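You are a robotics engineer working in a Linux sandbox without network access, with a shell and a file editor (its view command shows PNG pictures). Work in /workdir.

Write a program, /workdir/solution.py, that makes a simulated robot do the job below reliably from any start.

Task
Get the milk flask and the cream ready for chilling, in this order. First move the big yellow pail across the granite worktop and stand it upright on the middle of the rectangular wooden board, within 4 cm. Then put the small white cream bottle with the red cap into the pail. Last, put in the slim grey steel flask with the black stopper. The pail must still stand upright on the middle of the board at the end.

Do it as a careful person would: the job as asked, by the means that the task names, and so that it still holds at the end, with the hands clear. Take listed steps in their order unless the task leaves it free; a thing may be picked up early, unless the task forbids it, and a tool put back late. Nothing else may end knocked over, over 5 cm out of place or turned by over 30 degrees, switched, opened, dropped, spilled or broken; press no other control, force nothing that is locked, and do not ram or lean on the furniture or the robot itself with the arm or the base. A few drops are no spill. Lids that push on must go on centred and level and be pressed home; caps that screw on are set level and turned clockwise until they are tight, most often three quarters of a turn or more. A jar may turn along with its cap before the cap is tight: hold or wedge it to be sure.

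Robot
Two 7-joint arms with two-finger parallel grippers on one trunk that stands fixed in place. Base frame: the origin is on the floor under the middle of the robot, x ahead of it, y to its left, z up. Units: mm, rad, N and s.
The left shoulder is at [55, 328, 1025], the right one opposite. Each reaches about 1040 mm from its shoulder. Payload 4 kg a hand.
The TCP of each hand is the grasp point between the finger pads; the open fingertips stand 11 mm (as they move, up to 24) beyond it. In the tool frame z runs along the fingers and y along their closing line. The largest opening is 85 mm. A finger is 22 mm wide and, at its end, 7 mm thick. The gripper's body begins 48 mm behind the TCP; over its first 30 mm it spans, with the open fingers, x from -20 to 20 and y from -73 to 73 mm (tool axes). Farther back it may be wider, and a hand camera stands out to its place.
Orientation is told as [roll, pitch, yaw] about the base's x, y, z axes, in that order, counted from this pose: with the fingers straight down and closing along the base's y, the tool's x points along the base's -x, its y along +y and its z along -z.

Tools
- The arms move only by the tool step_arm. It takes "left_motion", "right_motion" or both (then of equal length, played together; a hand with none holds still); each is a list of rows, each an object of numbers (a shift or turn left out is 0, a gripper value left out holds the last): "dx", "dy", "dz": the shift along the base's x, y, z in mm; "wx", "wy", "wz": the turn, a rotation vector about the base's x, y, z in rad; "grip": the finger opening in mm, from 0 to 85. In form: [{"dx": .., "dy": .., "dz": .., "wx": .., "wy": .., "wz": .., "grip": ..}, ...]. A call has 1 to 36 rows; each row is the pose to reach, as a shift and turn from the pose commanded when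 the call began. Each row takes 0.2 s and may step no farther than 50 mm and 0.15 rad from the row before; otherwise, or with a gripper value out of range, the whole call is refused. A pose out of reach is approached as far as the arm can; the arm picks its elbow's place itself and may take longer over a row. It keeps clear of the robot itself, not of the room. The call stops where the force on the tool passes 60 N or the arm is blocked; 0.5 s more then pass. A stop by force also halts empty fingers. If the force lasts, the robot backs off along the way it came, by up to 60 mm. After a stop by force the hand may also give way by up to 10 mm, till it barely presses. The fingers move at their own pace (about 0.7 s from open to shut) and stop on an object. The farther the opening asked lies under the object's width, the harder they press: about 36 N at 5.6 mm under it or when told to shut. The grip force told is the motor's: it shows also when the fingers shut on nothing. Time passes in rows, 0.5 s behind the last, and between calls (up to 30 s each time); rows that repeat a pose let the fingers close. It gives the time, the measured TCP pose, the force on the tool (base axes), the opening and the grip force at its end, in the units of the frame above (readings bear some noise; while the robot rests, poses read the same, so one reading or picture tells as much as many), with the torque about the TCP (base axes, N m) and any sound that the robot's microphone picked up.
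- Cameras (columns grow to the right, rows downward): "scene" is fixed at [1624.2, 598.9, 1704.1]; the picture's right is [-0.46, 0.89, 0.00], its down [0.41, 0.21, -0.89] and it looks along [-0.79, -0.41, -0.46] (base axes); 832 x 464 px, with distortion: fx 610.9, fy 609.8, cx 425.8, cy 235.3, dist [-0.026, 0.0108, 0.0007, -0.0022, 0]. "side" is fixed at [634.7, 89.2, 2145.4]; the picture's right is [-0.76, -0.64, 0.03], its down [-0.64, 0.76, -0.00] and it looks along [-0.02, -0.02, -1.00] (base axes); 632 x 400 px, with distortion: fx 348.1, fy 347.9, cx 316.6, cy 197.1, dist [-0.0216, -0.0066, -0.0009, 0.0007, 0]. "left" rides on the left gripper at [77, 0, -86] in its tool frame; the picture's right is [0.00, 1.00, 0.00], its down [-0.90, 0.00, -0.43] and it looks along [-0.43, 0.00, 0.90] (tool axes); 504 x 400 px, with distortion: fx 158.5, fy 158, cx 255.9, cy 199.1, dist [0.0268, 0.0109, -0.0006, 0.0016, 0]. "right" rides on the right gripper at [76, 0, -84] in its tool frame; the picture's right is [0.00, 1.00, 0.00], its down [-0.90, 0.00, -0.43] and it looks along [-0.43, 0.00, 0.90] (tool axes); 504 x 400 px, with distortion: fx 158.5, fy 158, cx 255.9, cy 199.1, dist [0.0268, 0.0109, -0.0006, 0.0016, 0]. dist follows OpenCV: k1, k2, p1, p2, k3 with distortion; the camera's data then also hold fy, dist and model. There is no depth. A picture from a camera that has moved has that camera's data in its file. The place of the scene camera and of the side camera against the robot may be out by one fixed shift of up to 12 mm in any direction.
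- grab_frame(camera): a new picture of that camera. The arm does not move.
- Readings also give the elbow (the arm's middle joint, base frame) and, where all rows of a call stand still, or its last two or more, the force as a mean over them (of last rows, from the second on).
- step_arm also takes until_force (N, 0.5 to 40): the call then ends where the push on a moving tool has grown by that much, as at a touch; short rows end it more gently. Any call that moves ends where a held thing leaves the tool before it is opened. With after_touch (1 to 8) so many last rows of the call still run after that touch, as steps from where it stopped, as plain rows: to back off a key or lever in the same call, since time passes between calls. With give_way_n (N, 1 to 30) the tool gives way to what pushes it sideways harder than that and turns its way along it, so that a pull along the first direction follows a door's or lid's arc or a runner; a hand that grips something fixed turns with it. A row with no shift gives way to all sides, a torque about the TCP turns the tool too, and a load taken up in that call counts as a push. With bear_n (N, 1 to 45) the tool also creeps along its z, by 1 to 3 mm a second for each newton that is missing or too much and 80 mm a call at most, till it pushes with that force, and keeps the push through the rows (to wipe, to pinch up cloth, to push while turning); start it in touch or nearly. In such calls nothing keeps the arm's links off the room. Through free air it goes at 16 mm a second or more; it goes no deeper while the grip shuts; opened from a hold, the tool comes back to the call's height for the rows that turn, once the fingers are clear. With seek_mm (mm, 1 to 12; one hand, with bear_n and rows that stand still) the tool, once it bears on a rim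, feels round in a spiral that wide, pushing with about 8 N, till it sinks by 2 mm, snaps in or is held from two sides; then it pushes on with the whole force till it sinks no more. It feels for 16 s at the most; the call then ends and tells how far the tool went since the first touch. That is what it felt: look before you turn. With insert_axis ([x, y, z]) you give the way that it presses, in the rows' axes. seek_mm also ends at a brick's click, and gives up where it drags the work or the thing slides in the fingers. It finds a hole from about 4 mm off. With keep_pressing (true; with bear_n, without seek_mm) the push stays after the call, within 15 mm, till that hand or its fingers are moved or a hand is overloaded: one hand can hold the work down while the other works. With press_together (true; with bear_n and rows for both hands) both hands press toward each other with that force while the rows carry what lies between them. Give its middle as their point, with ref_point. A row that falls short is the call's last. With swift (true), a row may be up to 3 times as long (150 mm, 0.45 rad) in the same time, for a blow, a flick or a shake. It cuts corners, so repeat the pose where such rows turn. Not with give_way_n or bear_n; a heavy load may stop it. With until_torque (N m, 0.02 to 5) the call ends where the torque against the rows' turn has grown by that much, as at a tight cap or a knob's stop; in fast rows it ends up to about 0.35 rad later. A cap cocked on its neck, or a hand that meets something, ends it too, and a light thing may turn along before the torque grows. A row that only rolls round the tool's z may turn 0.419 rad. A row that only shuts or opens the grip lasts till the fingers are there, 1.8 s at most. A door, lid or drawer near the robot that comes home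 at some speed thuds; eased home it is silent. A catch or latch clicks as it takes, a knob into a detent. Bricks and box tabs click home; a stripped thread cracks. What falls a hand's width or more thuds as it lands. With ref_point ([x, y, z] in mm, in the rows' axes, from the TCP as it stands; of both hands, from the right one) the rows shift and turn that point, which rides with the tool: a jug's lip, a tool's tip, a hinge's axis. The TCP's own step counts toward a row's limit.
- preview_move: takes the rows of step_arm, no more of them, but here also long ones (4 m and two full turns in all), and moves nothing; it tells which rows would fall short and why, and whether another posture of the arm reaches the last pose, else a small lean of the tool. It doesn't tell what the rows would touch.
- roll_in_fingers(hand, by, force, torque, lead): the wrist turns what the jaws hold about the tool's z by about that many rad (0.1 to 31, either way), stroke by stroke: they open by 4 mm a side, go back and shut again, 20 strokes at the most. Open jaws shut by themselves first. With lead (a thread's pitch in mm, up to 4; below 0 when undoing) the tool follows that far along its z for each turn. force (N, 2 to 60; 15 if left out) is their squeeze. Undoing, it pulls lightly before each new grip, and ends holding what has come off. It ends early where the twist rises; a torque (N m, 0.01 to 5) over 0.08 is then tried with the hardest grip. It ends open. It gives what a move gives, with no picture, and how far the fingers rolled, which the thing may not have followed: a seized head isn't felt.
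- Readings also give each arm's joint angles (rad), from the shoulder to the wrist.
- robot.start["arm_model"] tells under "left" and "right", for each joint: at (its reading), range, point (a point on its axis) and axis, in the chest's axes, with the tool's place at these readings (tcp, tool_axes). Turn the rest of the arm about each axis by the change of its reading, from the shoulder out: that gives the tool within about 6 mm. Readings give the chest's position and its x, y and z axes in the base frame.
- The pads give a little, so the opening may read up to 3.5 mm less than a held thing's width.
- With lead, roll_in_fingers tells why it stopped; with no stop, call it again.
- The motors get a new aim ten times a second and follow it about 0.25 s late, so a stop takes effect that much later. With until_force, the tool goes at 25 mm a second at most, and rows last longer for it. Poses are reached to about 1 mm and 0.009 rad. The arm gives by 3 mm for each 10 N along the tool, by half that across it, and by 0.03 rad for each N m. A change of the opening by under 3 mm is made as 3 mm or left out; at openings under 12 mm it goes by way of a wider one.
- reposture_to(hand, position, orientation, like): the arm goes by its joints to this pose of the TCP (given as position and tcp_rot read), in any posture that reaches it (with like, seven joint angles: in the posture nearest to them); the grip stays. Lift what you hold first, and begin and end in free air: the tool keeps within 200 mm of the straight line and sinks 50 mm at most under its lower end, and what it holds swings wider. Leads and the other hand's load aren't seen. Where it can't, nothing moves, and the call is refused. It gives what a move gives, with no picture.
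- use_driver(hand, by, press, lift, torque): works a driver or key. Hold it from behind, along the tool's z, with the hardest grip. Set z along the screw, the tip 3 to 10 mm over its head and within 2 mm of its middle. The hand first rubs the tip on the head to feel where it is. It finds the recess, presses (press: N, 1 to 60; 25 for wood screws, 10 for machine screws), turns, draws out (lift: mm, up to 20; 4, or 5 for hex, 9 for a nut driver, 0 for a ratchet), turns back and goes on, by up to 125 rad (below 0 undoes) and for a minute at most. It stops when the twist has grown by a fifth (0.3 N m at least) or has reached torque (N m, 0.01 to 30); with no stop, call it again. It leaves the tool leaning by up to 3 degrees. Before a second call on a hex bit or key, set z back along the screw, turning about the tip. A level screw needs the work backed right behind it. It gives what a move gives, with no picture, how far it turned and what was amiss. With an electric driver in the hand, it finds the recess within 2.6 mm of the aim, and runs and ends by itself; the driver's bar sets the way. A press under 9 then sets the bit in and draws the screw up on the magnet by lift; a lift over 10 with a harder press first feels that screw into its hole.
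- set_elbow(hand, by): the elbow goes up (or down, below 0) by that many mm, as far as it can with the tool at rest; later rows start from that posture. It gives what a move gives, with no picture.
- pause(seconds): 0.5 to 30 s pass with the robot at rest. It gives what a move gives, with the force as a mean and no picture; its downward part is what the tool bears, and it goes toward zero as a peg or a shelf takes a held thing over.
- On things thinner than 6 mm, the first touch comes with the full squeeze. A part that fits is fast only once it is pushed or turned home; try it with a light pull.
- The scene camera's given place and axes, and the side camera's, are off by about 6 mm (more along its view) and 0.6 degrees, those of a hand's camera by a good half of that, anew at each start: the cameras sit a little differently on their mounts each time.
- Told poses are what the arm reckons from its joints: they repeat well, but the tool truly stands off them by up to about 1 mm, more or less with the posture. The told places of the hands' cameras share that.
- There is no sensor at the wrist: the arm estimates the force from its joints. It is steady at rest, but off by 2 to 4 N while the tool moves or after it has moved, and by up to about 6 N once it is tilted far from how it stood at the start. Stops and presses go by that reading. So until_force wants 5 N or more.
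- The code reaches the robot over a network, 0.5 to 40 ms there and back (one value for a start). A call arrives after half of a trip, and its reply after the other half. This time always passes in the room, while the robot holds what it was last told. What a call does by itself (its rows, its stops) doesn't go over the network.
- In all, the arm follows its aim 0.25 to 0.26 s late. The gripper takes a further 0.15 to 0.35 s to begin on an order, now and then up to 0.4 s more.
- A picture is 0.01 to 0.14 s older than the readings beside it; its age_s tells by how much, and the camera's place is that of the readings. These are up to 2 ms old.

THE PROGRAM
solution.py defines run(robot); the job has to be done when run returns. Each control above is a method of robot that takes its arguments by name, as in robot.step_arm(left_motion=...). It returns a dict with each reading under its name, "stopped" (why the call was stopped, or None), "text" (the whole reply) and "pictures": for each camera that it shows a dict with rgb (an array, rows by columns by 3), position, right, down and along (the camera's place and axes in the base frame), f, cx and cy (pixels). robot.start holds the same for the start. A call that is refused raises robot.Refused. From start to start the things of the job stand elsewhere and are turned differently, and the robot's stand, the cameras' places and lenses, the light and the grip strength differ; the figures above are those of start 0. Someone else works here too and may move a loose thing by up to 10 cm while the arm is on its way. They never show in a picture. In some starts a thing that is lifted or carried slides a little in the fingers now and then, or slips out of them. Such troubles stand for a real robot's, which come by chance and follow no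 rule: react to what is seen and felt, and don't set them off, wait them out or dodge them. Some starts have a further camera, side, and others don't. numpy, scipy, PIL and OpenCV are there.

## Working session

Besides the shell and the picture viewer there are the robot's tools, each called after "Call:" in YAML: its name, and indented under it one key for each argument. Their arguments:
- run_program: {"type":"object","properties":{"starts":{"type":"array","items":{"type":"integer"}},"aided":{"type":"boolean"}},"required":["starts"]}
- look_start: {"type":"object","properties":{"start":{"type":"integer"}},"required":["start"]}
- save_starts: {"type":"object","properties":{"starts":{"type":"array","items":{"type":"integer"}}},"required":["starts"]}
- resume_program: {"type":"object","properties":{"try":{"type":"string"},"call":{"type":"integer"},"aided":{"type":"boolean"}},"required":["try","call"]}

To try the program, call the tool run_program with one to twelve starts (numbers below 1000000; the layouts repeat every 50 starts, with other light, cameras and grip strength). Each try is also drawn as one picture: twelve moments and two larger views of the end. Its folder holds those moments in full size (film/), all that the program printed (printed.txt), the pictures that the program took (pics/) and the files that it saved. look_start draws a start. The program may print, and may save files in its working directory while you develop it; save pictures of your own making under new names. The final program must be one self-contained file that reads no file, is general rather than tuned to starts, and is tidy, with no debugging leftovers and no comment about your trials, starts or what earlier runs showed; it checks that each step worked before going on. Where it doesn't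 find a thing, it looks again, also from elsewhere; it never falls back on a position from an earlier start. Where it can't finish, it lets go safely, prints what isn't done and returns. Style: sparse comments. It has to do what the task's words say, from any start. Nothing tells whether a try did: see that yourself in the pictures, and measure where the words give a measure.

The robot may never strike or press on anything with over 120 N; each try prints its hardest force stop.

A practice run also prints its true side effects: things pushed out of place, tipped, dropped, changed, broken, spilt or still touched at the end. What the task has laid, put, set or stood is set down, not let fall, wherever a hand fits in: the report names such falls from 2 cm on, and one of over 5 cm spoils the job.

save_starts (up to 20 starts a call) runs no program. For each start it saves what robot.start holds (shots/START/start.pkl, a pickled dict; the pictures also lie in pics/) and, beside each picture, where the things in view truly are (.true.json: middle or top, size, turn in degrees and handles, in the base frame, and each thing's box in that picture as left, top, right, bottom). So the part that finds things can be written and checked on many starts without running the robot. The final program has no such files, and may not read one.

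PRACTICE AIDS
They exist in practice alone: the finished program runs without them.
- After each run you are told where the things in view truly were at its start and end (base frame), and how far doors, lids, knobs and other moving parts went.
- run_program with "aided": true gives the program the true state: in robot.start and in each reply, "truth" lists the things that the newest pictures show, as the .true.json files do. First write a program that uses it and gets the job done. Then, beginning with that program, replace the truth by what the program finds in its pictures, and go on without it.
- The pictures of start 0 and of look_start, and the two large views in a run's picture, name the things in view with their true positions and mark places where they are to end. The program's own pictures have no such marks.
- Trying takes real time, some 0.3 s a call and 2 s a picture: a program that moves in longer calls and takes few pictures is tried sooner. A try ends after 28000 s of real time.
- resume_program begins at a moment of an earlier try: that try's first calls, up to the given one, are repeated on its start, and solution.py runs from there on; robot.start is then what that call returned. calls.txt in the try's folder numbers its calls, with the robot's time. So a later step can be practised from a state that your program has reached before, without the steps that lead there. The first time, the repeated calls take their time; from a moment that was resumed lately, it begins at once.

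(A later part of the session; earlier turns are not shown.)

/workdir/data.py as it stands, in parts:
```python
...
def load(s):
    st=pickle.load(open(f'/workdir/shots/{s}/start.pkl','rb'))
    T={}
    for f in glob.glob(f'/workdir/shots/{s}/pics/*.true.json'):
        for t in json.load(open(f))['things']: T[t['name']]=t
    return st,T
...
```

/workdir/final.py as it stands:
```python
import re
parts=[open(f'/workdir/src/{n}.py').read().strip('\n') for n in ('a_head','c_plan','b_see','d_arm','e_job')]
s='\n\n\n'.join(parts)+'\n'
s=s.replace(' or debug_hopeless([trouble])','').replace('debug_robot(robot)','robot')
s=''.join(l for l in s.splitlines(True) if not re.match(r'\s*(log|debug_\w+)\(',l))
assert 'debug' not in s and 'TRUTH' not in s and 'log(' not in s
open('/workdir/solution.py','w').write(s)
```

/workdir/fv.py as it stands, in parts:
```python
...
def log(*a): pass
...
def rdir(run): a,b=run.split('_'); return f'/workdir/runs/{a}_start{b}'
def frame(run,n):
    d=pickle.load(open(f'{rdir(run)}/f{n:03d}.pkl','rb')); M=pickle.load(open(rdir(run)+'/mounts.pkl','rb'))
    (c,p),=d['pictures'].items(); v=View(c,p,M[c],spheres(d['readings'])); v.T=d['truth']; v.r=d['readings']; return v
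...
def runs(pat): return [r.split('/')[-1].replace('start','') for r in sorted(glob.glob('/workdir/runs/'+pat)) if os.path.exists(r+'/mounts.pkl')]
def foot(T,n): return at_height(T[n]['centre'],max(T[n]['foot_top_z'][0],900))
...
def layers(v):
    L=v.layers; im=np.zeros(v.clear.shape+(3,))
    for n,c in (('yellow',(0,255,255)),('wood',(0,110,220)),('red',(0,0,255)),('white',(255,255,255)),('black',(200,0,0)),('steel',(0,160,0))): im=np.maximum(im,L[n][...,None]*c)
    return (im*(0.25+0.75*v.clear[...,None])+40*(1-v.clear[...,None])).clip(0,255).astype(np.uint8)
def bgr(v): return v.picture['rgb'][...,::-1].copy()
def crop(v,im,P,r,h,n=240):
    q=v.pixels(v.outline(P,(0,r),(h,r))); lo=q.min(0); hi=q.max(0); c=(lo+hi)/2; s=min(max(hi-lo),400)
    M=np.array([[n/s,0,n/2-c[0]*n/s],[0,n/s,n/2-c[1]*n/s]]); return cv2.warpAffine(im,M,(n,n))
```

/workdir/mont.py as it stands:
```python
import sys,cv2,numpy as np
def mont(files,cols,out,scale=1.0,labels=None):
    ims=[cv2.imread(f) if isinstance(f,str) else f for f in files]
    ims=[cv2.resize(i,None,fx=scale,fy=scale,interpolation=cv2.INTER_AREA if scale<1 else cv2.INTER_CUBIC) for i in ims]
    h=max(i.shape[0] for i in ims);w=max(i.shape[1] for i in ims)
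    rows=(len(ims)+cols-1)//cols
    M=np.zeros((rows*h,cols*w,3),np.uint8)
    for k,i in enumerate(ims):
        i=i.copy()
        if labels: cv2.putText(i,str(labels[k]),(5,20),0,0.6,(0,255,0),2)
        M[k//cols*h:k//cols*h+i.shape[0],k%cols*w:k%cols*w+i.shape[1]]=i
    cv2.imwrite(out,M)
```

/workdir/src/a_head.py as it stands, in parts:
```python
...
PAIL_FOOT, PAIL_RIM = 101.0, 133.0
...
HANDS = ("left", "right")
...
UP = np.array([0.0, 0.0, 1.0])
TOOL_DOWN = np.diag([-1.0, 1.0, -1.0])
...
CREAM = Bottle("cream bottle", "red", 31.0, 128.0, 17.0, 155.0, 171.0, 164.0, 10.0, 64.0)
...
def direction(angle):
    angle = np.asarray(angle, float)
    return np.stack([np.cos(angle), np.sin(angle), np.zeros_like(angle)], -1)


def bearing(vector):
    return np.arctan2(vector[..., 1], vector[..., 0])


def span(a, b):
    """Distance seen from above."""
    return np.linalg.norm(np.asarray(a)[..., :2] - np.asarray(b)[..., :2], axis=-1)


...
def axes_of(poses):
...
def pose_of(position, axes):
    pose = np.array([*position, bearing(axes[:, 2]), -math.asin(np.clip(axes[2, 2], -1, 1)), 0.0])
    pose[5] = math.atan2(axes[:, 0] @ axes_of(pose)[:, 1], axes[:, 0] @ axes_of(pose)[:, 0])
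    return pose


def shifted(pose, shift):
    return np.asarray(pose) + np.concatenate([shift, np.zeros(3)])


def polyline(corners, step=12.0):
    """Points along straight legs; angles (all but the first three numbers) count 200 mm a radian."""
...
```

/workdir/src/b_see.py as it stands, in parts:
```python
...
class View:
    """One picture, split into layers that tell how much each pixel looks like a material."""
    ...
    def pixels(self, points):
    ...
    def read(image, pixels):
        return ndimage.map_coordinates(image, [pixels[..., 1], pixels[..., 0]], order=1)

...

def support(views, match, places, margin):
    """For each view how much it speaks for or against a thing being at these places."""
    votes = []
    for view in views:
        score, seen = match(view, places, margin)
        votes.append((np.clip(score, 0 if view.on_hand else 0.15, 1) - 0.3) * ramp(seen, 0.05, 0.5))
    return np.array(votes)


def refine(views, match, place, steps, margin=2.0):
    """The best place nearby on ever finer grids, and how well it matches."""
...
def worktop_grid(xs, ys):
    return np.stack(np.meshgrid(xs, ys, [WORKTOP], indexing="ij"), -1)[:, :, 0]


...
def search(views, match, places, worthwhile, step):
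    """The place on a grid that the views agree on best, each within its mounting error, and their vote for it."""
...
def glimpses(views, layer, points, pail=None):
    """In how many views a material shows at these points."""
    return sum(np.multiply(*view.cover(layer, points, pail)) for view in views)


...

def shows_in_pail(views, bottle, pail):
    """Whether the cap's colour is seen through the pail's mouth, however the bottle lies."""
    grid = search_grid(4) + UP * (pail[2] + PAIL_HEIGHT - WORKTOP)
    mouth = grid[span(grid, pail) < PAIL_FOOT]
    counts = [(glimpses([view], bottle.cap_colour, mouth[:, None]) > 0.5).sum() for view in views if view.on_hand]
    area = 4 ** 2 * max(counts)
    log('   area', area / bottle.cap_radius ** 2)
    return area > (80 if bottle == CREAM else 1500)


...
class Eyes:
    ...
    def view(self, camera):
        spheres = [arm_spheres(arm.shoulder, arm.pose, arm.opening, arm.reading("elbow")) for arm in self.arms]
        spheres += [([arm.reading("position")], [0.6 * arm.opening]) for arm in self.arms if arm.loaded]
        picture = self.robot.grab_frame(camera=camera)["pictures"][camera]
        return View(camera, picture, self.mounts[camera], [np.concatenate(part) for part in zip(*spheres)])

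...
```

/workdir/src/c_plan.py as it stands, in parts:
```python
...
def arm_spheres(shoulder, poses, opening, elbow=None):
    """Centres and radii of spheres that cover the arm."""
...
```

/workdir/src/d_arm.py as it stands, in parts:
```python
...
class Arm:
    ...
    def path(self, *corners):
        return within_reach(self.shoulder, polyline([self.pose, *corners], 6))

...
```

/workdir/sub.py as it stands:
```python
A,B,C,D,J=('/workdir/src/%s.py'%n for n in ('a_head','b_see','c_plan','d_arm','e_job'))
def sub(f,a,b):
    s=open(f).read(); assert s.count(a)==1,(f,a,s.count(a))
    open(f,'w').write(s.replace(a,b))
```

```bash
cd /workdir; sed -n 96,114p runs/024_start249/calls.txt
cat > x.py <<'E'
import data,numpy as np
np.set_printoptions(suppress=True,precision=2,linewidth=200)
SH=np.array([[60,330],[60,-330]])
for s in range(50):
    st,T=data.load(s)
    if s==0: print(st['arm_model']['left']); print(T['cream bottle'])
    o=[]
    for n in ('cream bottle','steel flask','wooden board'):
        if n in T:
            c=np.array(T[n]['centre'][:2]); o.append(f"{n[:5]} {c.round()} d{np.linalg.norm(SH-c,axis=1).round()}")
    print(s,*o, T['wooden board']['yaw'])
E
python3 x.py
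```

```text
96 159.5 s grab_frame
97 159.5 s grab_frame
98 167.0 s step_arm
99 168.9 s step_arm
100 168.9 s grab_frame
101 170.9 s step_arm
102 170.9 s grab_frame
103 172.6 s step_arm
104 172.6 s grab_frame
105 174.2 s step_arm
106 174.2 s grab_frame
107 175.9 s step_arm
108 177.9 s step_arm
109 179.4 s pause
110 181.1 s step_arm
111 183.8 s step_arm
112 185.5 s step_arm
113 185.5 s grab_frame
114 185.6 s grab_frame
{'at': [-1.90276, -0.36041, -1.35298, 1.56818, -0.35256, 1.64881, -2.6063], 'range': [[-3.05433, 3.05433], [-2.19911, 2.19911], [-3.05433, 3.05433], [0.03491, 2.53073], [-3.05433, 3.05433], [-2.04204, 2.04204], [-3.05433, 3.05433]], 'point': [[60.0, 330.0, -128.4], [54.9, 328.2, 0.0], [73.1, 256.0, 196.9], [100.4, 180.8, 391.5], [282.4, 281.8, 405.7], [373.3, 335.5, 414.1], [373.5, 335.4, 246.6]], 'axis': [[0.0, 0.0, -1.0], [-0.9454, -0.3259, 0.0], [0.1149, -0.3334, 0.9358], [-0.5021, 0.7933, 0.3443], [0.8575, 0.5085, 0.0787], [-0.5101, 0.8601, 0.0], [0.0006, 0.0004, -1.0]], 'slides': [False, False, False, False, False, False, False], 'tcp': [373.6, 335.5, 104.6], 'tool_axes': [[-1.0, 0.0, -0.0006], [0.0, 1.0, 0.0004], [0.0006, 0.0004, -1.0]]}
{'name': 'cream bottle', 'centre': [721.0, -206.0, 984.0], 'size': [62.0, 62.0, 168.0], 'yaw': 29.0, 'tilt': 0, 'foot_top_z': [900.0, 1068.0], 'box': [-37, 281, 72, 377]}
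0 cream [ 721. -206.] d[851. 673.] steel [ 809. -292.] d[974. 750.] woode [810.  81.] d[790. 855.] 40.0
1 cream [ 725. -222.] d[864. 674.] steel [ 847. -430.] d[1094.  793.] woode [782. 170.] d[740. 878.] -136.0
2 cream [830. -72.] d[869. 812.] steel [ 936. -309.] d[1084.  876.] woode [851. 230.] d[797. 969.] -129.0
3 cream [ 801. -143.] d[879. 764.] steel [ 962. -271.] d[1084.  904.] woode [911. 247.] d[ 855. 1028.] 45.0
4 cream [840. -63.] d[873. 824.] steel [ 903. -262.] d[1030.  846.] woode [894. 153.] d[853. 964.] -43.0
5 cream [ 799. -186.] d[901. 753.] steel [ 882. -286.] d[1027.  823.] woode [854. 218.] d[802. 965.] 137.0
6 cream [802. -79.] d[847. 783.] steel [ 969. -174.] d[1039.  922.] woode [884. 249.] d[ 828. 1007.] -129.0
7 cream [ 750. -125.] d[827. 720.] steel [ 674. -194.] d[807. 629.] woode [811. 180.] d[766. 908.] -134.0
8 cream [ 799. -247.] d[938. 744.] steel [ 830. -368.] d[1039.  771.] woode [819. 111.] d[790. 878.] -136.0
9 cream [ 676. -269.] d[859. 619.] steel [ 810. -273.] d[962. 752.] woode [885.  79.] d[862. 921.] -141.0
10 cream [ 711. -116.] d[789. 685.] steel [ 910. -173.] d[988. 864.] woode [854. 270.] d[796. 995.] -130.0
11 cream [ 787. -108.] d[849. 760.] steel [ 775. -288.] d[945. 716.] woode [872. 135.] d[835. 936.] -134.0
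12 cream [ 706. -206.] d[839. 658.] steel [ 855. -205.] d[958. 805.] woode [834. 212.] d[783. 945.] -130.0
13 cream [ 980. -110.] d[1020.  946.] steel [ 798. -355.] d[1007.  738.] woode [867.  21.] d[864. 880.] -141.0
14 cream [ 825. -160.] d[908. 784.] steel [ 760. -299.] d[941. 701.] woode [810.  84.] d[789. 857.] -133.0
15 cream [ 734. -205.] d[861. 685.] steel [ 782. -297.] d[956. 723.] woode [866. 100.] d[838. 914.] -138.0
16 cream [ 688. -170.] d[803. 648.] steel [ 905. -430.] d[1136.  851.] woode [894. 144.] d[854. 959.] 138.0
17 cream [ 687. -265.] d[864. 630.] steel [ 788. -476.] d[1086.  742.] woode [838.  13.] d[840. 850.] 38.0
18 cream [ 791. -389.] d[1025.  733.] steel [ 702. -330.] d[921. 642.] woode [839.  69.] d[822. 875.] -138.0
19 cream [ 714. -169.] d[823. 674.] steel [ 973. -405.] d[1172.  916.] woode [853. 158.] d[811. 931.] -131.0
20 cream [ 719. -139.] d[809. 686.] steel [ 848. -282.] d[998. 789.] woode [808. 186.] d[762. 909.] -112.0
21 cream [734. 384.] d[676. 982.] steel [982. 307.] d[ 922. 1121.] woode [590. 664.] d[ 626. 1126.] -115.0
22 cream [ 717. -269.] d[889. 660.] steel [ 847. -414.] d[1083.  791.] woode [861.  84.] d[838. 902.] -137.0
23 cream [ 709. -106.] d[782. 687.] steel [ 902. -340.] d[1076.  842.] woode [802. 153.] d[763. 885.] -143.0
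24 cream [732. -97.] d[796. 711.] steel [ 918. -409.] d[1132.  862.] woode [860. 138.] d[823. 927.] -151.0
25 cream [ 816. -329.] d[1003.  756.] steel [ 710. -116.] d[788. 684.] woode [867. 136.] d[830. 932.] -151.0
26 cream [ 724. -261.] d[889. 668.] steel [ 884. -383.] d[1090.  826.] woode [892. 113.] d[860. 943.] -136.0
27 cream [ 668. -264.] d[850. 612.] steel [ 752. -325.] d[953. 692.] woode [847.  41.] d[838. 870.] -162.0
28 cream [ 627. -226.] d[794. 576.] steel [ 834. -448.] d[1097.  783.] woode [802. 137.] d[767. 877.] -137.0
29 cream [ 659. -195.] d[797. 614.] steel [ 884. -475.] d[1152.  837.] woode [825. 140.] d[788. 898.] -137.0
30 cream [ 723. -313.] d[924. 663.] steel [ 879. -415.] d[1107.  823.] woode [833. 142.] d[796. 906.] -135.0
31 cream [ 713. -198.] d[840. 666.] steel [ 868. -361.] d[1063.  809.] woode [896. 109.] d[865. 944.] -129.0
32 cream [ 717. -163.] d[821. 678.] steel [ 877. -160.] d[953. 834.] woode [827. 216.] d[775. 941.] -128.0
33 cream [983.  79.] d[ 957. 1010.] steel [ 844. -221.] d[958. 792.] woode [846. 196.] d[797. 946.] -129.0
34 cream [ 722. -125.] d[803. 693.] steel [ 821. -297.] d[986. 762.] woode [856. 212.] d[805. 963.] -134.0
35 cream [ 875. -379.] d[1080.  816.] steel [ 944. -289.] d[1079.  885.] woode [976. 166.] d[ 931. 1042.] 134.0
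36 cream [ 711. -128.] d[796. 682.] steel [ 775. -232.] d[909. 722.] woode [834. 204.] d[784. 940.] -133.0
37 cream [ 822. -161.] d[906. 781.] steel [ 920. -420.] d[1141.  865.] woode [841. 203.] d[791. 946.] -137.0
38 cream [ 851. -339.] d[1036.  791.] steel [ 860. -466.] d[1129.  811.] woode [823.  -6.] d[834. 829.] 47.0
39 cream [780. -72.] d[825. 765.] steel [ 882. -211.] d[984. 831.] woode [833. 286.] d[774. 988.] -129.0
40 cream [ 625. -297.] d[844. 566.] steel [ 773. -377.] d[1004.  715.] woode [821. -35.] d[844. 816.] 45.0
41 cream [ 837. -161.] d[919. 795.] steel [ 724. -211.] d[856. 675.] woode [887. 187.] d[839. 975.] -136.0
42 cream [939. -60.] d[962. 920.] steel [ 876. -351.] d[1063.  816.] woode [904. 116.] d[871. 955.] -139.0
43 cream [989. 168.] d[ 943. 1054.] steel [803. -77.] d[847. 785.] woode [858. 265.] d[801. 995.] -128.0
44 cream [ 731. -149.] d[824. 695.] steel [ 916. -481.] d[1179.  869.] woode [813. 133.] d[778. 884.] -138.0
45 cream [731. -84.] d[788. 715.] steel [826. -42.] d[852. 818.] woode [859. 224.] d[806. 972.] -35.0
46 cream [ 759. -312.] d[949. 699.] steel [ 866. -406.] d[1091.  810.] woode [892. 120.] d[858. 946.] -139.0
47 cream [ 953. -106.] d[994. 921.] steel [ 879. -480.] d[1152.  833.] woode [924.  64.] d[904. 950.] -141.0
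48 cream [ 833. -272.] d[980. 775.] steel [ 721. -274.] d[895. 663.] woode [866.  45.] d[855. 889.] -135.0
49 cream [ 679. -343.] d[914. 619.] steel [ 811. -526.] d[1139.  776.] woode [836. -30.] d[855. 832.] -127.0
```

```bash
cd /workdir; cat > solution.py <<'E'
def show(tag, r):
    t = [x for x in r.get('truth') or [] if x['name'] == 'cream bottle']
    print(tag, r['t'], r['right_position'], r['right_tcp_rot'], r['right_opening'], r['right_grip_force'], r['right_contact_force'], [(x['centre'], x['tilt'], x['yaw'], x['size']) for x in t], r.get('stopped'))
def run(robot):
    show('start', robot.start)
    print(robot.start['text'][-400:])
    for i in range(3):
        r = robot.grab_frame(camera='right'); show('frame', {**robot.start, **r})
    show('pause', robot.pause(seconds=1.0))
    r = robot.grab_frame(camera='right'); show('frame', {**robot.start, **r})
E
```

```text
(no output)
```

Call:
resume_program:
  try: "024_start249"
  call: 108
  aided: true

```text
start 249: the program ran to its end; ended at 179 s after 5 calls; force stops 0; side effects: none; picture: runs/025_start249/film.png
truly, at the start (base frame, mm): bucket middle [622.0, 209.0, 1032.0], turned -147.0 degrees; wooden board middle [836.0, -30.0, 908.0], turned -127.0 degrees; cream bottle middle [679.0, -343.0, 984.0], turned 50.0 degrees; pail top [622.0, 209.0, 904.0], turned -147.0 degrees; steel flask middle [811.0, -526.0, 1017.0], turned 37.0 degrees; bucket handle middle [549.0, 320.0, 1138.0], turned to 93.0 degrees (shut 93.0, open -93.0); lid middle [679.0, -343.0, 1063.0], turned 50.0 degrees; black scarf middle [265.0, 570.0, 946.0], its own corners [[273.0, 752.0, 903.0], [142.0, 597.0, 846.0], [262.0, 449.0, 851.0], [431.0, 535.0, 906.0]], 46% lying open; oven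 timer knob middle [484.0, -391.0, 792.0], turned to 0.0 degrees (shut 0.0, open 240.0); oven temperature knob middle [379.0, -474.0, 792.0], turned to 0.0 degrees (shut 0.0, open 255.0); linen cloth middle [387.0, 681.0, 915.0], its own corners [[302.0, 1058.0, 901.0], [45.0, 771.0, 901.0], [425.0, 290.0, 901.0], [713.0, 530.0, 905.0]], 73% lying open; spectacles middle [372.0, 777.0, 982.0], turned -167.0 degrees; oven function knob middle [272.0, -560.0, 792.0], turned to 0.0 degrees (shut 0.0, open 120.0); bombilla straw middle [712.0, 519.0, 990.0], turned 61.0 degrees; steel mate cup middle [719.0, 539.0, 945.0], turned -141.0 degrees
truly, at the end (base frame, mm): bucket middle [838.0, -33.0, 1048.0], turned 178.0 degrees; wooden board middle [836.0, -30.0, 908.0], turned -127.0 degrees; cream bottle middle [730.0, -440.0, 931.0], turned 22.0 degrees; pail top [838.0, -33.0, 920.0], turned 178.0 degrees; steel flask middle [811.0, -526.0, 1017.0], turned 37.0 degrees; steel flask stopper middle [811.0, -526.0, 1127.0], turned 37.0 degrees; lid middle [759.0, -514.0, 931.0], turned 22.0 degrees; kettle cord middle [933.0, -324.0, 904.0]; kettle plug middle [917.0, -192.0, 921.0], turned -51.0 degrees; thermos jug stopper middle [1000.0, -484.0, 1192.0], turned 84.0 degrees; thermos jug middle [1003.0, -459.0, 1050.0], turned 84.0 degrees; oven timer knob middle [484.0, -391.0, 792.0], turned to 0.0 degrees (shut 0.0, open 240.0); kettle switch middle [1017.0, -166.0, 938.0], turned to 0.0 degrees (shut 0.0, open 14.0); kettle lid middle [1094.0, -244.0, 1115.0], turned to -0.0 degrees (shut 0.0, open 82.0); kettle middle [1067.0, -252.0, 1014.0], turned -163.0 degrees
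truly, parts that move: bucket handle turns from 93 (shut) to -93 (open) degrees: 93 at the start, 93 to 93 on the way, 93 at the end; oven timer knob turns from 0 (shut) to 240 (open) degrees: 0 at the start, 0 to 0 on the way, 0 at the end; oven temperature knob turns from 0 (shut) to 255 (open) degrees: 0 at the start, 0 to 0 on the way, 0 at the end; oven function knob turns from 0 (shut) to 120 (open) degrees: 0 at the start, 0 to 0 on the way, 0 at the end; kettle lid turns from 0 (shut) to 82 (open) degrees: -0 at the start, -0 to -0 on the way, -0 at the end; kettle switch turns from 0 (shut) to 14 (open) degrees: 0 at the start, 0 to 0 on the way, 0 at the end
start 177.9 [675.2, -338.9, 1121.0] [0.004, 0.745, 3.13] 0.0 30.2 [0.5, 2.2, -3.1] [([699.0, -382.0, 985.0], 30, 43.0, [62.0, 62.0, 168.0])] stopped in row 7 (right hand): the held thing left the tool; the commanded pose is now the measured one
.0
right_grip_force: 30.2
right_joint angles: [0.005, 0.244, 0.028, 1.597, -0.014, 0.553, 0.014]
right_elbow: [162.1, -335.0, 1433.3]
right joints allow a turn about the tool's z of: [3.84, -3.84]
chest position: [-0.1, 0.2, 1024.8]
chest axes: [[1.0, 0.0, 0.0], [0.0, 1.0, 0.0], [0.0, 0.0, 1.0]]
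stopped in row 7 (right hand): the held thing left the tool; the commanded pose is now the measured one
frame 177.9 [675.2, -338.9, 1121.0] [0.004, 0.745, 3.13] 0.0 30.2 [0.5, 2.2, -3.1] [([699.0, -382.0, 985.0], 30, 43.0, [62.0, 62.0, 168.0])] None
frame 177.9 [675.2, -338.9, 1121.0] [0.004, 0.745, 3.13] 0.0 30.2 [0.5, 2.2, -3.1] [([699.0, -383.0, 985.0], 30, 43.0, [62.0, 62.0, 168.0])] None
frame 177.9 [675.2, -338.9, 1121.0] [0.004, 0.745, 3.13] 0.0 30.2 [0.5, 2.2, -3.1] [([699.0, -383.0, 985.0], 31, 43.0, [62.0, 62.0, 168.0])] None
pause 179.4 [675.2, -338.9, 1120.9] [0.004, 0.744, 3.13] 0.0 31.7 [0.3, 2.4, -3.0] [([730.0, -440.0, 931.0], 90, 22.0, [62.0, 62.0, 168.0])] None
frame 177.9 [675.2, -338.9, 1121.0] [0.004, 0.745, 3.13] 0.0 30.2 [0.5, 2.2, -3.1] [([730.0, -440.0, 931.0], 90, 22.0, [62.0, 62.0, 168.0])] None
```

```bash
cd /workdir; cp -r src src_v4; cat > pv.py <<'E'
# views from an unaided run's pics/ (own hand masked, no calibration)
from fv import *
import json
def pview(path,opening=44):
    p=json.load(open(path[:-4]+'.json')); p={k:(np.array(v,float) if isinstance(v,list) else v) for k,v in p.items()}
    p['rgb']=cv2.imread(path)[...,::-1].copy(); cam=path[:-4].split('_')[-1]
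    sp=[np.zeros((0,3)),np.zeros(0)]
    if cam in HANDS:
        C=np.column_stack([p['right'],p['down'],p['along']]); M=np.array([[0,1,0],[-.903,0,-.43],[-.43,0,.903]]).T
        A=C@M.T; pos=p['position']-A@[77,0,-85]; sp=list(arm_spheres(SH[cam],pose_of(pos,A),opening))
    return View(cam,p,np.zeros(6),sp)
E
cat > x.py <<'E'
from pv import *
ims=[];lab=[]
P=np.array([730,-440,860.])
for f in sorted(glob.glob('runs/024_start249/pics/1[3-8]*.png'))[:12]:
    v=pview(f); ims+= [crop(v,bgr(v),P,110,140,200),crop(v,layers(v),P,110,140,200)]; lab+=[f[-13:-4],'']
P=np.array([779,-115,860.])
for f in sorted(glob.glob('runs/024_start239/pics/*.png'))[36:42]:
    v=pview(f); ims+= [crop(v,bgr(v),P,110,140,200),crop(v,layers(v),P,110,140,200)]; lab+=[f[-13:-4],'']
mont(ims,6,'v/a.png',1,lab)
E
python3 x.py
```

```text
(no output)
```

View /workdir/v/a.png

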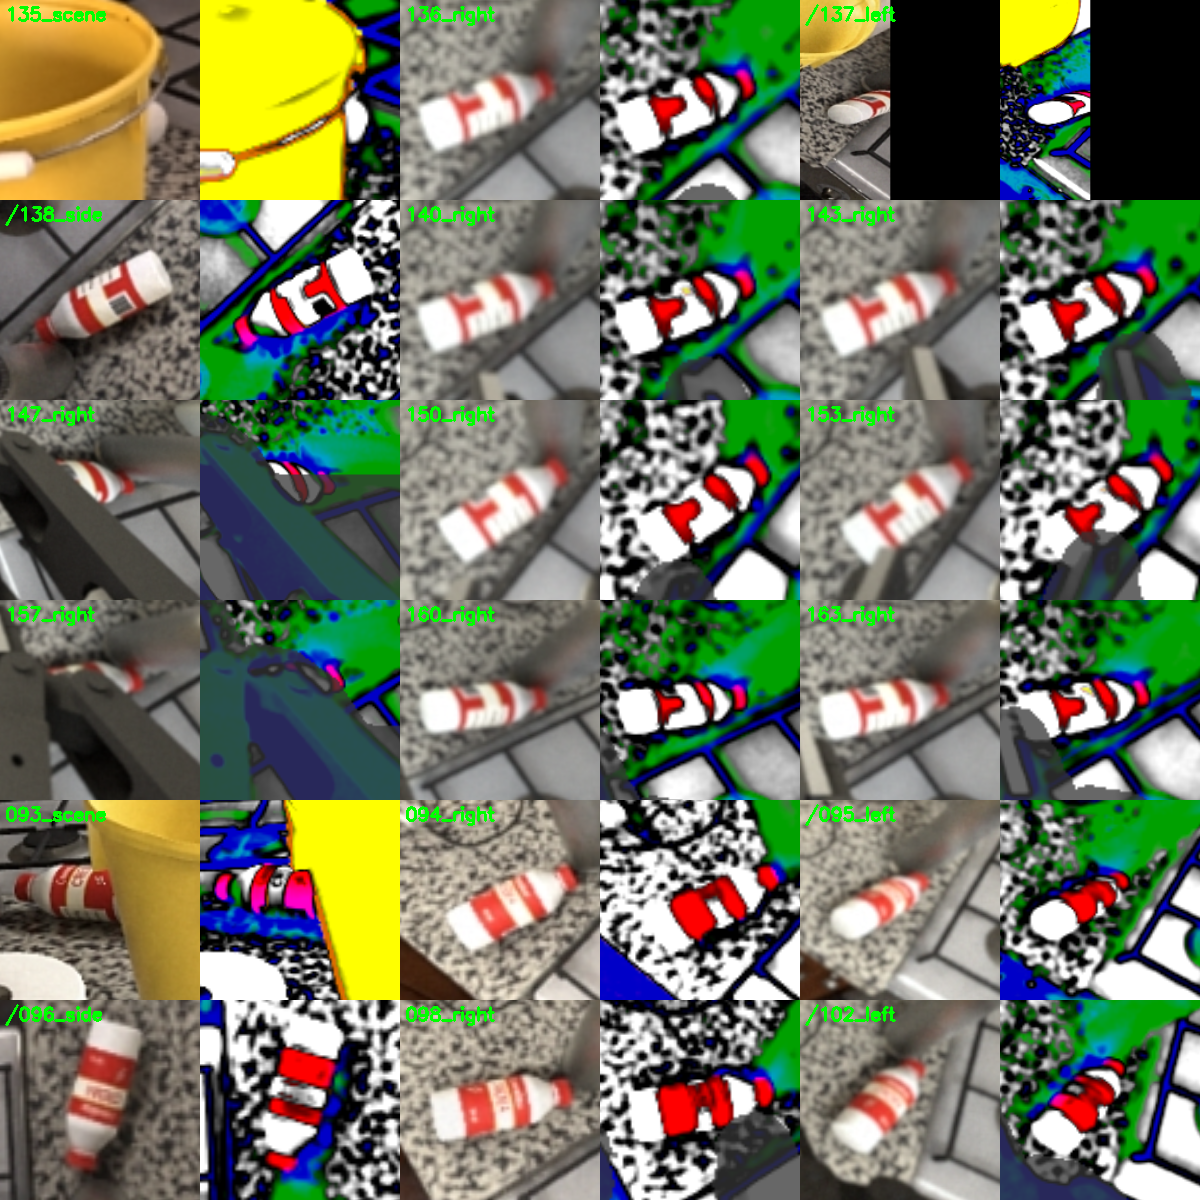

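```bash
cd /workdir; cat > x.py <<'E'
from fv import *
ims=[];prof=[];prow=[]
for run in runs('01[69]*'):
    m=re.search(r'track f(\d+) cream',open(rdir(run)+'/log.txt').read())
    if not m: continue
    v=frame(run,int(m[1])); F=foot(v.T,'cream bottle')
    hs=np.arange(175,-5,-1.); an=np.linspace(-1.2,1.2,60)
    rad=np.interp(hs,[122,152,155],[31,16,17])
    P=F+rad[:,None,None]*direction(bearing(v.position-F)+an)+UP*hs[:,None,None]
    px=v.pixels(P); im=np.stack([v.read(c.astype(float),px) for c in np.moveaxis(bgr(v),-1,0)],-1).astype(np.uint8)
    im[::20,:4]=0
    ims.append(im); prof.append(v.read(v.layers['red'],px).mean(1)); prow.append(v.read(v.layers['white'],px).mean(1))
mont(ims,10,'v/a.png',2)
for h,a,b,c,d in list(zip(hs,np.mean(prof,0),np.min(prof,0),np.mean(prow,0),np.min(prow,0)))[::4]: print(int(h),'%.2f %.2f | %.2f %.2f;'%(a,b,c,d),end=' ')
E
python3 x.py; grep -h "over" runs/019*/log.txt | head -9
```

```text
175 0.88 0.73 | 0.01 0.00; 171 0.87 0.66 | 0.01 0.00; 167 0.83 0.54 | 0.02 0.00; 163 0.76 0.40 | 0.02 0.00; 159 0.64 0.27 | 0.04 0.00; 155 0.49 0.17 | 0.08 0.00; 151 0.43 0.11 | 0.11 0.00; 147 0.07 0.00 | 0.69 0.30; 143 0.00 0.00 | 0.99 0.88; 139 0.00 0.00 | 1.00 1.00; 135 0.00 0.00 | 1.00 1.00; 131 0.00 0.00 | 1.00 0.99; 127 0.00 0.00 | 1.00 1.00; 123 0.01 0.00 | 0.92 0.70; 119 0.02 0.00 | 0.82 0.50; 115 0.03 0.00 | 0.76 0.43; 111 0.05 0.00 | 0.70 0.34; 107 0.06 0.00 | 0.66 0.26; 103 0.07 0.00 | 0.62 0.19; 99 0.08 0.00 | 0.60 0.17; 95 0.10 0.00 | 0.57 0.15; 91 0.12 0.00 | 0.55 0.15; 87 0.13 0.00 | 0.55 0.17; 83 0.14 0.00 | 0.54 0.17; 79 0.15 0.00 | 0.54 0.16; 75 0.15 0.00 | 0.54 0.15; 71 0.15 0.00 | 0.53 0.15; 67 0.15 0.00 | 0.52 0.15; 63 0.14 0.00 | 0.52 0.14; 59 0.14 0.00 | 0.51 0.13; 55 0.14 0.00 | 0.50 0.10; 51 0.13 0.00 | 0.50 0.08; 47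 0.13 0.00 | 0.50 0.07; 43 0.12 0.00 | 0.50 0.06; 39 0.10 0.00 | 0.51 0.06; 35 0.09 0.00 | 0.53 0.07; 31 0.08 0.00 | 0.55 0.09; 27 0.07 0.00 | 0.59 0.13; 23 0.05 0.00 | 0.63 0.21; 19 0.04 0.00 | 0.68 0.31; 15 0.02 0.00 | 0.73 0.42; 11 0.02 0.00 | 0.78 0.52; 7 0.01 0.00 | 0.80 0.59; 3 0.01 0.00 | 0.81 0.64; -1 0.01 0.00 | 0.81 0.62;     over [865.0, 136.0, 1096.0] tilt 2 960.0 op 10.1 F [ 1.3  1.5 -4.4]
    over [817.0, 118.0, 1297.0] tilt 15 1208.0 op 33.3 F [-1.7  0.4 -4.2]
    over [836.0, 186.0, 1334.0] tilt 7 1211.0 op 67.5 F [-1.1 -0.7 -4.5]
    over [831.0, 215.0, 1095.0] tilt 1 960.0 op 9.9 F [ 0.1 -0.3 -3.7]
    over [804.0, 253.0, 1299.0] tilt 10 1210.0 op 33.3 F [ 0.1 -0.7 -3.8]
    over [773.0, 187.0, 1332.0] tilt 10 1207.0 op 67.2 F [-2.  -0.9 -4.9]
    over [807.0, 87.0, 1088.0] tilt 1 952.0 op 10.4 F [ 0.4  0.3 -5.7]
    over [774.0, 83.0, 1295.0] tilt 14 1203.0 op 33.2 F [ 0.2 -1.2 -2.2]
    over [816.0, 54.0, 1333.0] tilt 10 1208.0 op 67.7 F [ 0.2  3.3 -3.9]
```

View /workdir/v/a.png

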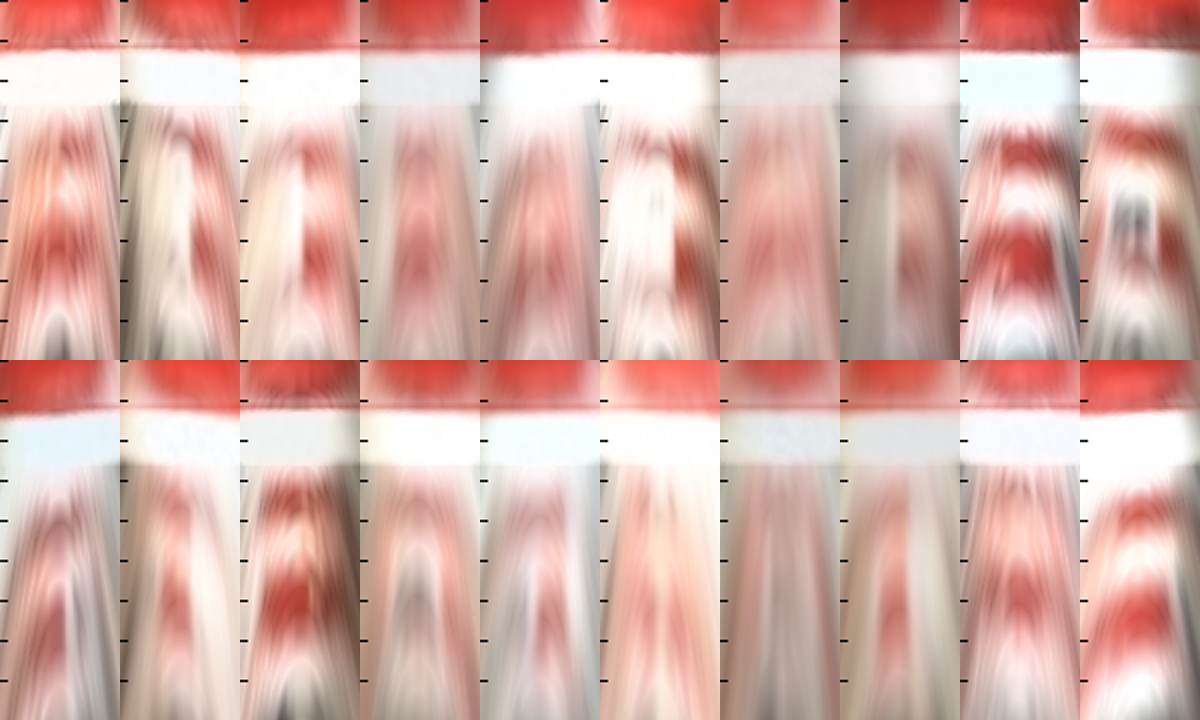

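```bash
cd /workdir; cat > x.py <<'E'
from pv import *
ims=[]
C=np.array([730,-440,931.]); a=direction(np.radians(-68.3))
for f in ['138_side','136_right','140_right','160_right','150_right']:
    v=pview(f'runs/024_start249/pics/{f}.png')
    hs=np.arange(190,-20,-1.); ys=np.arange(-45,45.)
    rad=np.interp(hs,[122,152,155],[31,16,17])
    S=C+a*(hs-84)[:,None]; n=np.cross(a,v.position-C); n/=np.linalg.norm(n); m=np.cross(n,a)
    P=S[:,None]+n*ys[:,None]+m*np.sqrt(np.maximum(rad[:,None]**2-ys**2,0))[...,None]
    px=v.pixels(P); im=np.stack([v.read(c.astype(float),px) for c in np.moveaxis(bgr(v),-1,0)],-1).astype(np.uint8)
    im[10::20,:6]=0; im[::20,:3]=0
    ims.append(im)
    r=v.read(v.layers['red'],px)[:,35:55].mean(1)>.4; print(f,hs[1:][r[1:]!=r[:-1]])
mont(ims,5,'v/a.png',2.5)
E
python3 x.py
```

```text
138_side [173. 158. 117.  98.  71.  38.]
136_right [166. 151. 106.  92.  62.  28.]
140_right [166. 150. 107.  93.  62.  28.]
160_right [163. 146. 105.  91.  60.  30.]
150_right [169. 152. 113.  93.  64.  29.]
```

View /workdir/v/a.png

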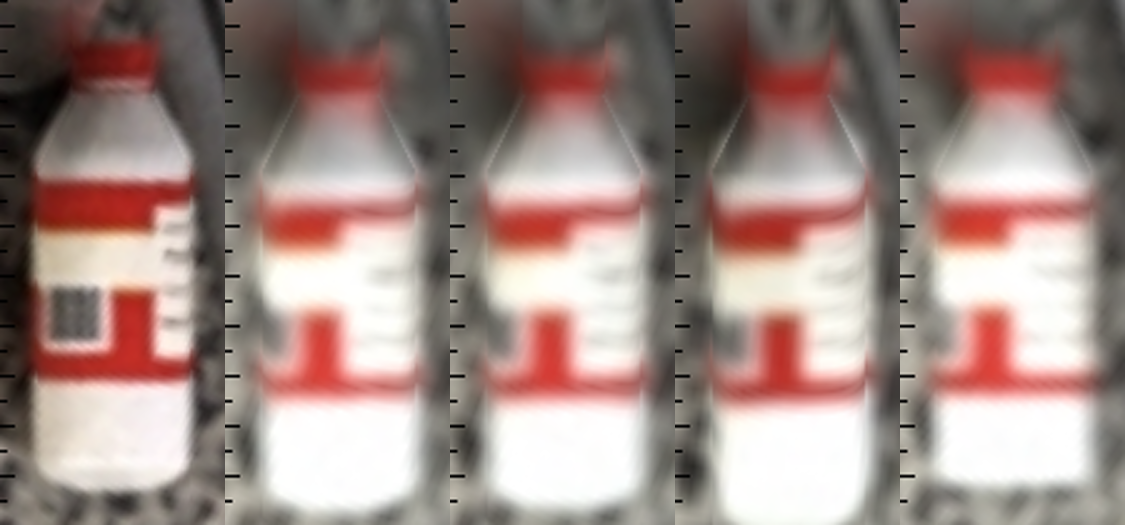

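```bash
cd /workdir; cat > x.py <<'E'
from sub import *
sub(B,'''def support(views, match, places, margin):''','''def lying_match(view, places, margin, bottle, pail):
    """A place is the x, y and z of a lying bottle's middle and the bearing of its cap."""
    middle, axis = places[..., None, :3], direction(places[..., 3, None])
    across = np.cross(axis, view.position - middle)
    across /= np.linalg.norm(across, axis=-1, keepdims=True)

    def cover(layer, heights, sides):
        height, side = (grid.reshape(-1, 1) for grid in np.meshgrid(heights, sides))
        radius = np.interp(height, [bottle.shoulder - 6, bottle.cap_foot], [bottle.radius, bottle.cap_radius])
        out = side * across + np.sqrt(np.maximum(1 - side ** 2, 0)) * np.cross(across, axis)
        return view.cover(layer, middle + (height - bottle.height / 2) * axis + radius * out, pail)

    def stands_out(layer, heights):
        inner, seen = cover(layer, heights, (-0.8, -0.3, 0.3, 0.8))
        return np.maximum(inner - cover(layer, heights, (-1.3, 1.3))[0], 0), seen

    cap, shown = stands_out(bottle.cap_colour, (bottle.cap_foot + 4, bottle.height - 5))
    label, seen = stands_out("red", (38, 46, 102, 110))
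    gaps = (14, 27, 82, 121, 140)
    plain = cover("white", gaps, (-0.6, 0, 0.6))[0] - cover("red", gaps, (-0.6, 0, 0.6))[0]
    return 1.3 * np.sqrt(label * (shown * cap + (1 - shown) * label / 2)) * (0.5 + 0.5 * plain), seen


def support(views, match, places, margin):''')
sub(B,'''def shows_in_pail(''','''def find_lying(views, bottle, pail, last_seen):
    side, turns = np.arange(-420, 420, 7), np.radians(np.arange(0, 360, 12))
    grid = worktop_grid(last_seen[0] + side, last_seen[1] + side) + UP * bottle.radius
    nearby = 28 * direction(turns[::3])
    worthwhile = (glimpses(views, "red", grid[..., None, :] + nearby, pail) > 0.15) & (span(grid, pail) > PAIL_FOOT)
    places = np.concatenate(np.broadcast_arrays(grid[:, :, None], turns[:, None]), -1)[..., :4]
    match = functools.partial(lying_match, bottle=bottle, pail=pail)
    place, vote = search(views, match, places, np.broadcast_to(worthwhile[..., None], places.shape[:3]), 7)
    log('  lying', bottle.name, 'vote', vote, worthwhile.sum())
    if vote < 0.85:
        return place, False
    return refine(views, match, place, (4, 4, 5, 0.06))[0], True


def shows_in_pail(''')
E
python3 x.py; cat > t7.py <<'E'
from pv import *
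import fv; fv.log=lambda *a: print(*a)
for run,names,pail,last in (('249',['135_scene','136_right','137_left','138_side','140_right','150_right','160_right'],[838,-33,916.],[679,-343,900.]),('239',['093_scene','094_right','095_left','096_side','098_right','102_left'],[831,290,916.],[780,-72,900.]),
   ('249',['114_scene','115_right','116_left','117_side'],[838,-33,916.],[679,-343,900.]),('239',['069_scene','070_right','071_left','072_side'],[831,290,916.],[780,-72,900.])):
    V=[pview(f'runs/024_start{run}/pics/{n}.png') for n in names]
    for k in range(3,len(V)+1):
        t=time.time(); p,s=find_lying(V[:k],CREAM,np.array(pail),np.array(last)); print(run,k,p,np.degrees(p[3]).round(),s,round(time.time()-t,1))
    print([float(lying_match(v,p[None],2,CREAM,np.array(pail))[0][0].round(2)) for v in V])
E
python3 t7.py
```

```text
  lying cream bottle vote 0.33597456812858584 185
249 3 [ 728.   -434.    931.      5.03] 288.0 False 0.5
  lying cream bottle vote 0.8501147419214249 295
249 4 [ 730.02 -440.13  923.09    5.13] 294.0 True 1.7
  lying cream bottle vote 1.1649403125047684 332
249 5 [ 729.23 -439.75  924.36    5.13] 294.0 True 2.2
  lying cream bottle vote 1.5066074281930923 398
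249 6 [ 727.78 -439.49  926.83    5.15] 295.0 True 2.8
  lying cream bottle vote 1.8480988293886185 435
249 7 [ 729.13 -439.39  925.36    5.13] 294.0 True 3.5
[0.0, 0.7300000190734863, 0.23999999463558197, 0.4300000071525574, 0.7400000095367432, 0.800000011920929, 0.7300000190734863]
  lying cream bottle vote 1.0459899306297302 547
239 3 [ 786.31 -118.11  923.02    5.25] 301.0 True 1.8
  lying cream bottle vote 1.7459899187088013 560
239 4 [ 785.56 -118.21  923.28    5.26] 301.0 True 2.4
  lying cream bottle vote 2.267145812511444 594
239 5 [ 784.99 -120.36  923.69    5.26] 301.0 True 3.2
  lying cream bottle vote 2.6136128187179564 595
239 6 [ 785.15 -120.2   922.75    5.26] 301.0 True 3.9
[0.0, 1.0099999904632568, 0.6100000143051147, 0.5199999809265137, 0.9900000095367432, 0.7400000095367432]
  lying cream bottle vote -0.1925695836544037 557
249 3 [ 686.   -378.    931.      2.09] 120.0 False 1.3
  lying cream bottle vote -0.34256958961486816 584
249 4 [ 686.   -378.    931.      2.09] 120.0 False 1.8
[0.0, 0.0, 0.4399999976158142, 0.0]
  lying cream bottle vote -0.20534968748688698 735
239 3 [ 584.   -464.    931.      0.21] 12.0 False 1.7
  lying cream bottle vote -0.35534969344735146 735
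239 4 [ 584.   -464.    931.      0.21] 12.0 False 2.3
[0.0, 0.0, 0.0, 0.0]
```

```bash
cd /workdir; cat src/a_head.py src/c_plan.py > solution.py; cat >> solution.py <<'E'

import time
def run(robot):
    s = robot.start
    print(list(s))
    pos = np.array(s['right_position']); A = Rotation.from_euler('xyz', s['right_tcp_rot']).as_matrix() @ TOOL_DOWN
    me = pose_of(pos, A); print(me)
    def pv(tag, *corners):
        P = polyline([me, *corners]); P = P[np.linspace(0, len(P) - 1, 36).astype(int)]
        rows = np.hstack([P[:, :3] - pos, (Rotation.from_matrix(axes_of(P)) * Rotation.from_matrix(A).inv()).as_rotvec()])
        t = time.time()
        try:
            r = robot.preview_move(right_motion=[dict(zip(("dx", "dy", "dz", "wx", "wy", "wz"), x)) for x in rows.tolist()])
            print(tag, {k: v for k, v in r.items() if k not in ('pictures', 'truth')}, round(time.time() - t, 1))
        except robot.Refused as e: print(tag, 'REFUSED', e)
    for roll in (0, 1.57, 3.1):
        g = np.array([730, -440, 935, -0.16, 1.4, roll])
        pv(f'roll {roll}', shifted(g, 150 * UP), g, shifted(g, 60 * UP), [700, -300, 1060, 0, 0.1, 0], [700, -300, 1000, 0, 0.1, 0])
    g = np.array([730, -440, 935, 1.2, 1.2, 3.1]); pv('far twist +', shifted(g, 100 * UP), g)
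    g = np.array([730, -440, 935, 1.2, 1.2, -3.1]); pv('far twist -', shifted(g, 100 * UP), g)
    g = np.array([930, -440, 935, 0, 1.5, 0]); pv('far', shifted(g, 100 * UP), g)
E
```

```text
(no output)
```

Call:
resume_program:
  try: "024_start249"
  call: 112
  aided: true

```text
start 249: the program ran to its end; ended at 186 s after 6 calls; force stops 0; side effects: none; picture: runs/026_start249/film.png
truly, at the start (base frame, mm): bucket middle [622.0, 209.0, 1032.0], turned -147.0 degrees; wooden board middle [836.0, -30.0, 908.0], turned -127.0 degrees; cream bottle middle [679.0, -343.0, 984.0], turned 50.0 degrees; pail top [622.0, 209.0, 904.0], turned -147.0 degrees; steel flask middle [811.0, -526.0, 1017.0], turned 37.0 degrees; bucket handle middle [549.0, 320.0, 1138.0], turned to 93.0 degrees (shut 93.0, open -93.0); lid middle [679.0, -343.0, 1063.0], turned 50.0 degrees; black scarf middle [265.0, 570.0, 946.0], its own corners [[273.0, 752.0, 903.0], [142.0, 597.0, 846.0], [262.0, 449.0, 851.0], [431.0, 535.0, 906.0]], 46% lying open; oven timer knob middle [484.0, -391.0, 792.0], turned to 0.0 degrees (shut 0.0, open 240.0); oven temperature knob middle [379.0, -474.0, 792.0], turned to 0.0 degrees (shut 0.0, open 255.0); linen cloth middle [387.0, 681.0, 915.0], its own corners [[302.0, 1058.0, 901.0], [45.0, 771.0, 901.0], [425.0, 290.0, 901.0], [713.0, 530.0, 905.0]], 73% lying open; spectacles middle [372.0, 777.0, 982.0], turned -167.0 degrees; oven function knob middle [272.0, -560.0, 792.0], turned to 0.0 degrees (shut 0.0, open 120.0); bombilla straw middle [712.0, 519.0, 990.0], turned 61.0 degrees; steel mate cup middle [719.0, 539.0, 945.0], turned -141.0 degrees
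truly, at the end (base frame, mm): bucket middle [838.0, -33.0, 1048.0], turned 178.0 degrees; wooden board middle [836.0, -30.0, 908.0], turned -127.0 degrees; cream bottle middle [730.0, -440.0, 931.0], turned 22.0 degrees; pail top [838.0, -33.0, 920.0], turned 178.0 degrees; steel flask middle [811.0, -526.0, 1017.0], turned 37.0 degrees; steel flask stopper middle [811.0, -526.0, 1127.0], turned 37.0 degrees
truly, parts that move: bucket handle turns from 93 (shut) to -93 (open) degrees: 93 at the start, 93 to 93 on the way, 93 at the end; oven timer knob turns from 0 (shut) to 240 (open) degrees: 0 at the start, 0 to 0 on the way, 0 at the end; oven temperature knob turns from 0 (shut) to 255 (open) degrees: 0 at the start, 0 to 0 on the way, 0 at the end; oven function knob turns from 0 (shut) to 120 (open) degrees: 0 at the start, 0 to 0 on the way, 0 at the end; kettle switch turns from 0 (shut) to 14 (open) degrees: 0 at the start, 0 to 0 on the way, 0 at the end; kettle lid turns from 0 (shut) to 82 (open) degrees: -0 at the start, -0 to -0 on the way, -0 at the end
['stopped', 'text', 't', 'left_position', 'left_tcp_rot', 'left_contact_force', 'left_ft_torque', 'left_opening', 'left_grip_force', 'left_joint angles', 'left_elbow', 'right_position', 'right_tcp_rot', 'right_contact_force', 'right_ft_torque', 'right_opening', 'right_grip_force', 'right_joint angles', 'right_elbow', "right joints allow a turn about the tool's z of", 'chest position', 'chest axes', 'truth', 'pictures', 'arm_model']
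[ 4.79000000e+02 -3.36900000e+02  1.32940000e+03 -1.44779793e-02
  7.53792103e-01  2.81612647e-03]
roll 0 {'stopped': None, 'text': 'every row is in reach', 'every row is in reach': ''} 0.1
roll 1.57 {'stopped': None, 'text': 'every row is in reach', 'every row is in reach': ''} 0.1
roll 3.1 {'stopped': None, 'text': 'every row is in reach', 'every row is in reach': ''} 0.3
far twist + {'stopped': None, 'text': 'every row is in reach', 'every row is in reach': ''} 0.1
far twist - {'stopped': None, 'text': 'every row is in reach', 'every row is in reach': ''} 0.3
far {'stopped': None, 'text': 'right hand would fall short: row 22, 23, 24, 25, 26, 27, 28, 29, 30, 31, 32, 33, 34, 35, 36 (row 22: joint 4 at its end (1 is at the shoulder); short by 15.0 mm and 0.017 rad; no clear posture reaches the last pose from here)', 'right hand would fall short': 'row 22, 23, 24, 25, 26, 27, 28, 29, 30, 31, 32, 33, 34, 35, 36 (row 22: joint 4 at its end (1 is at the shoulder); short by 15.0 mm and 0.017 rad; no clear posture reaches the last pose from here)'} 0.7
```

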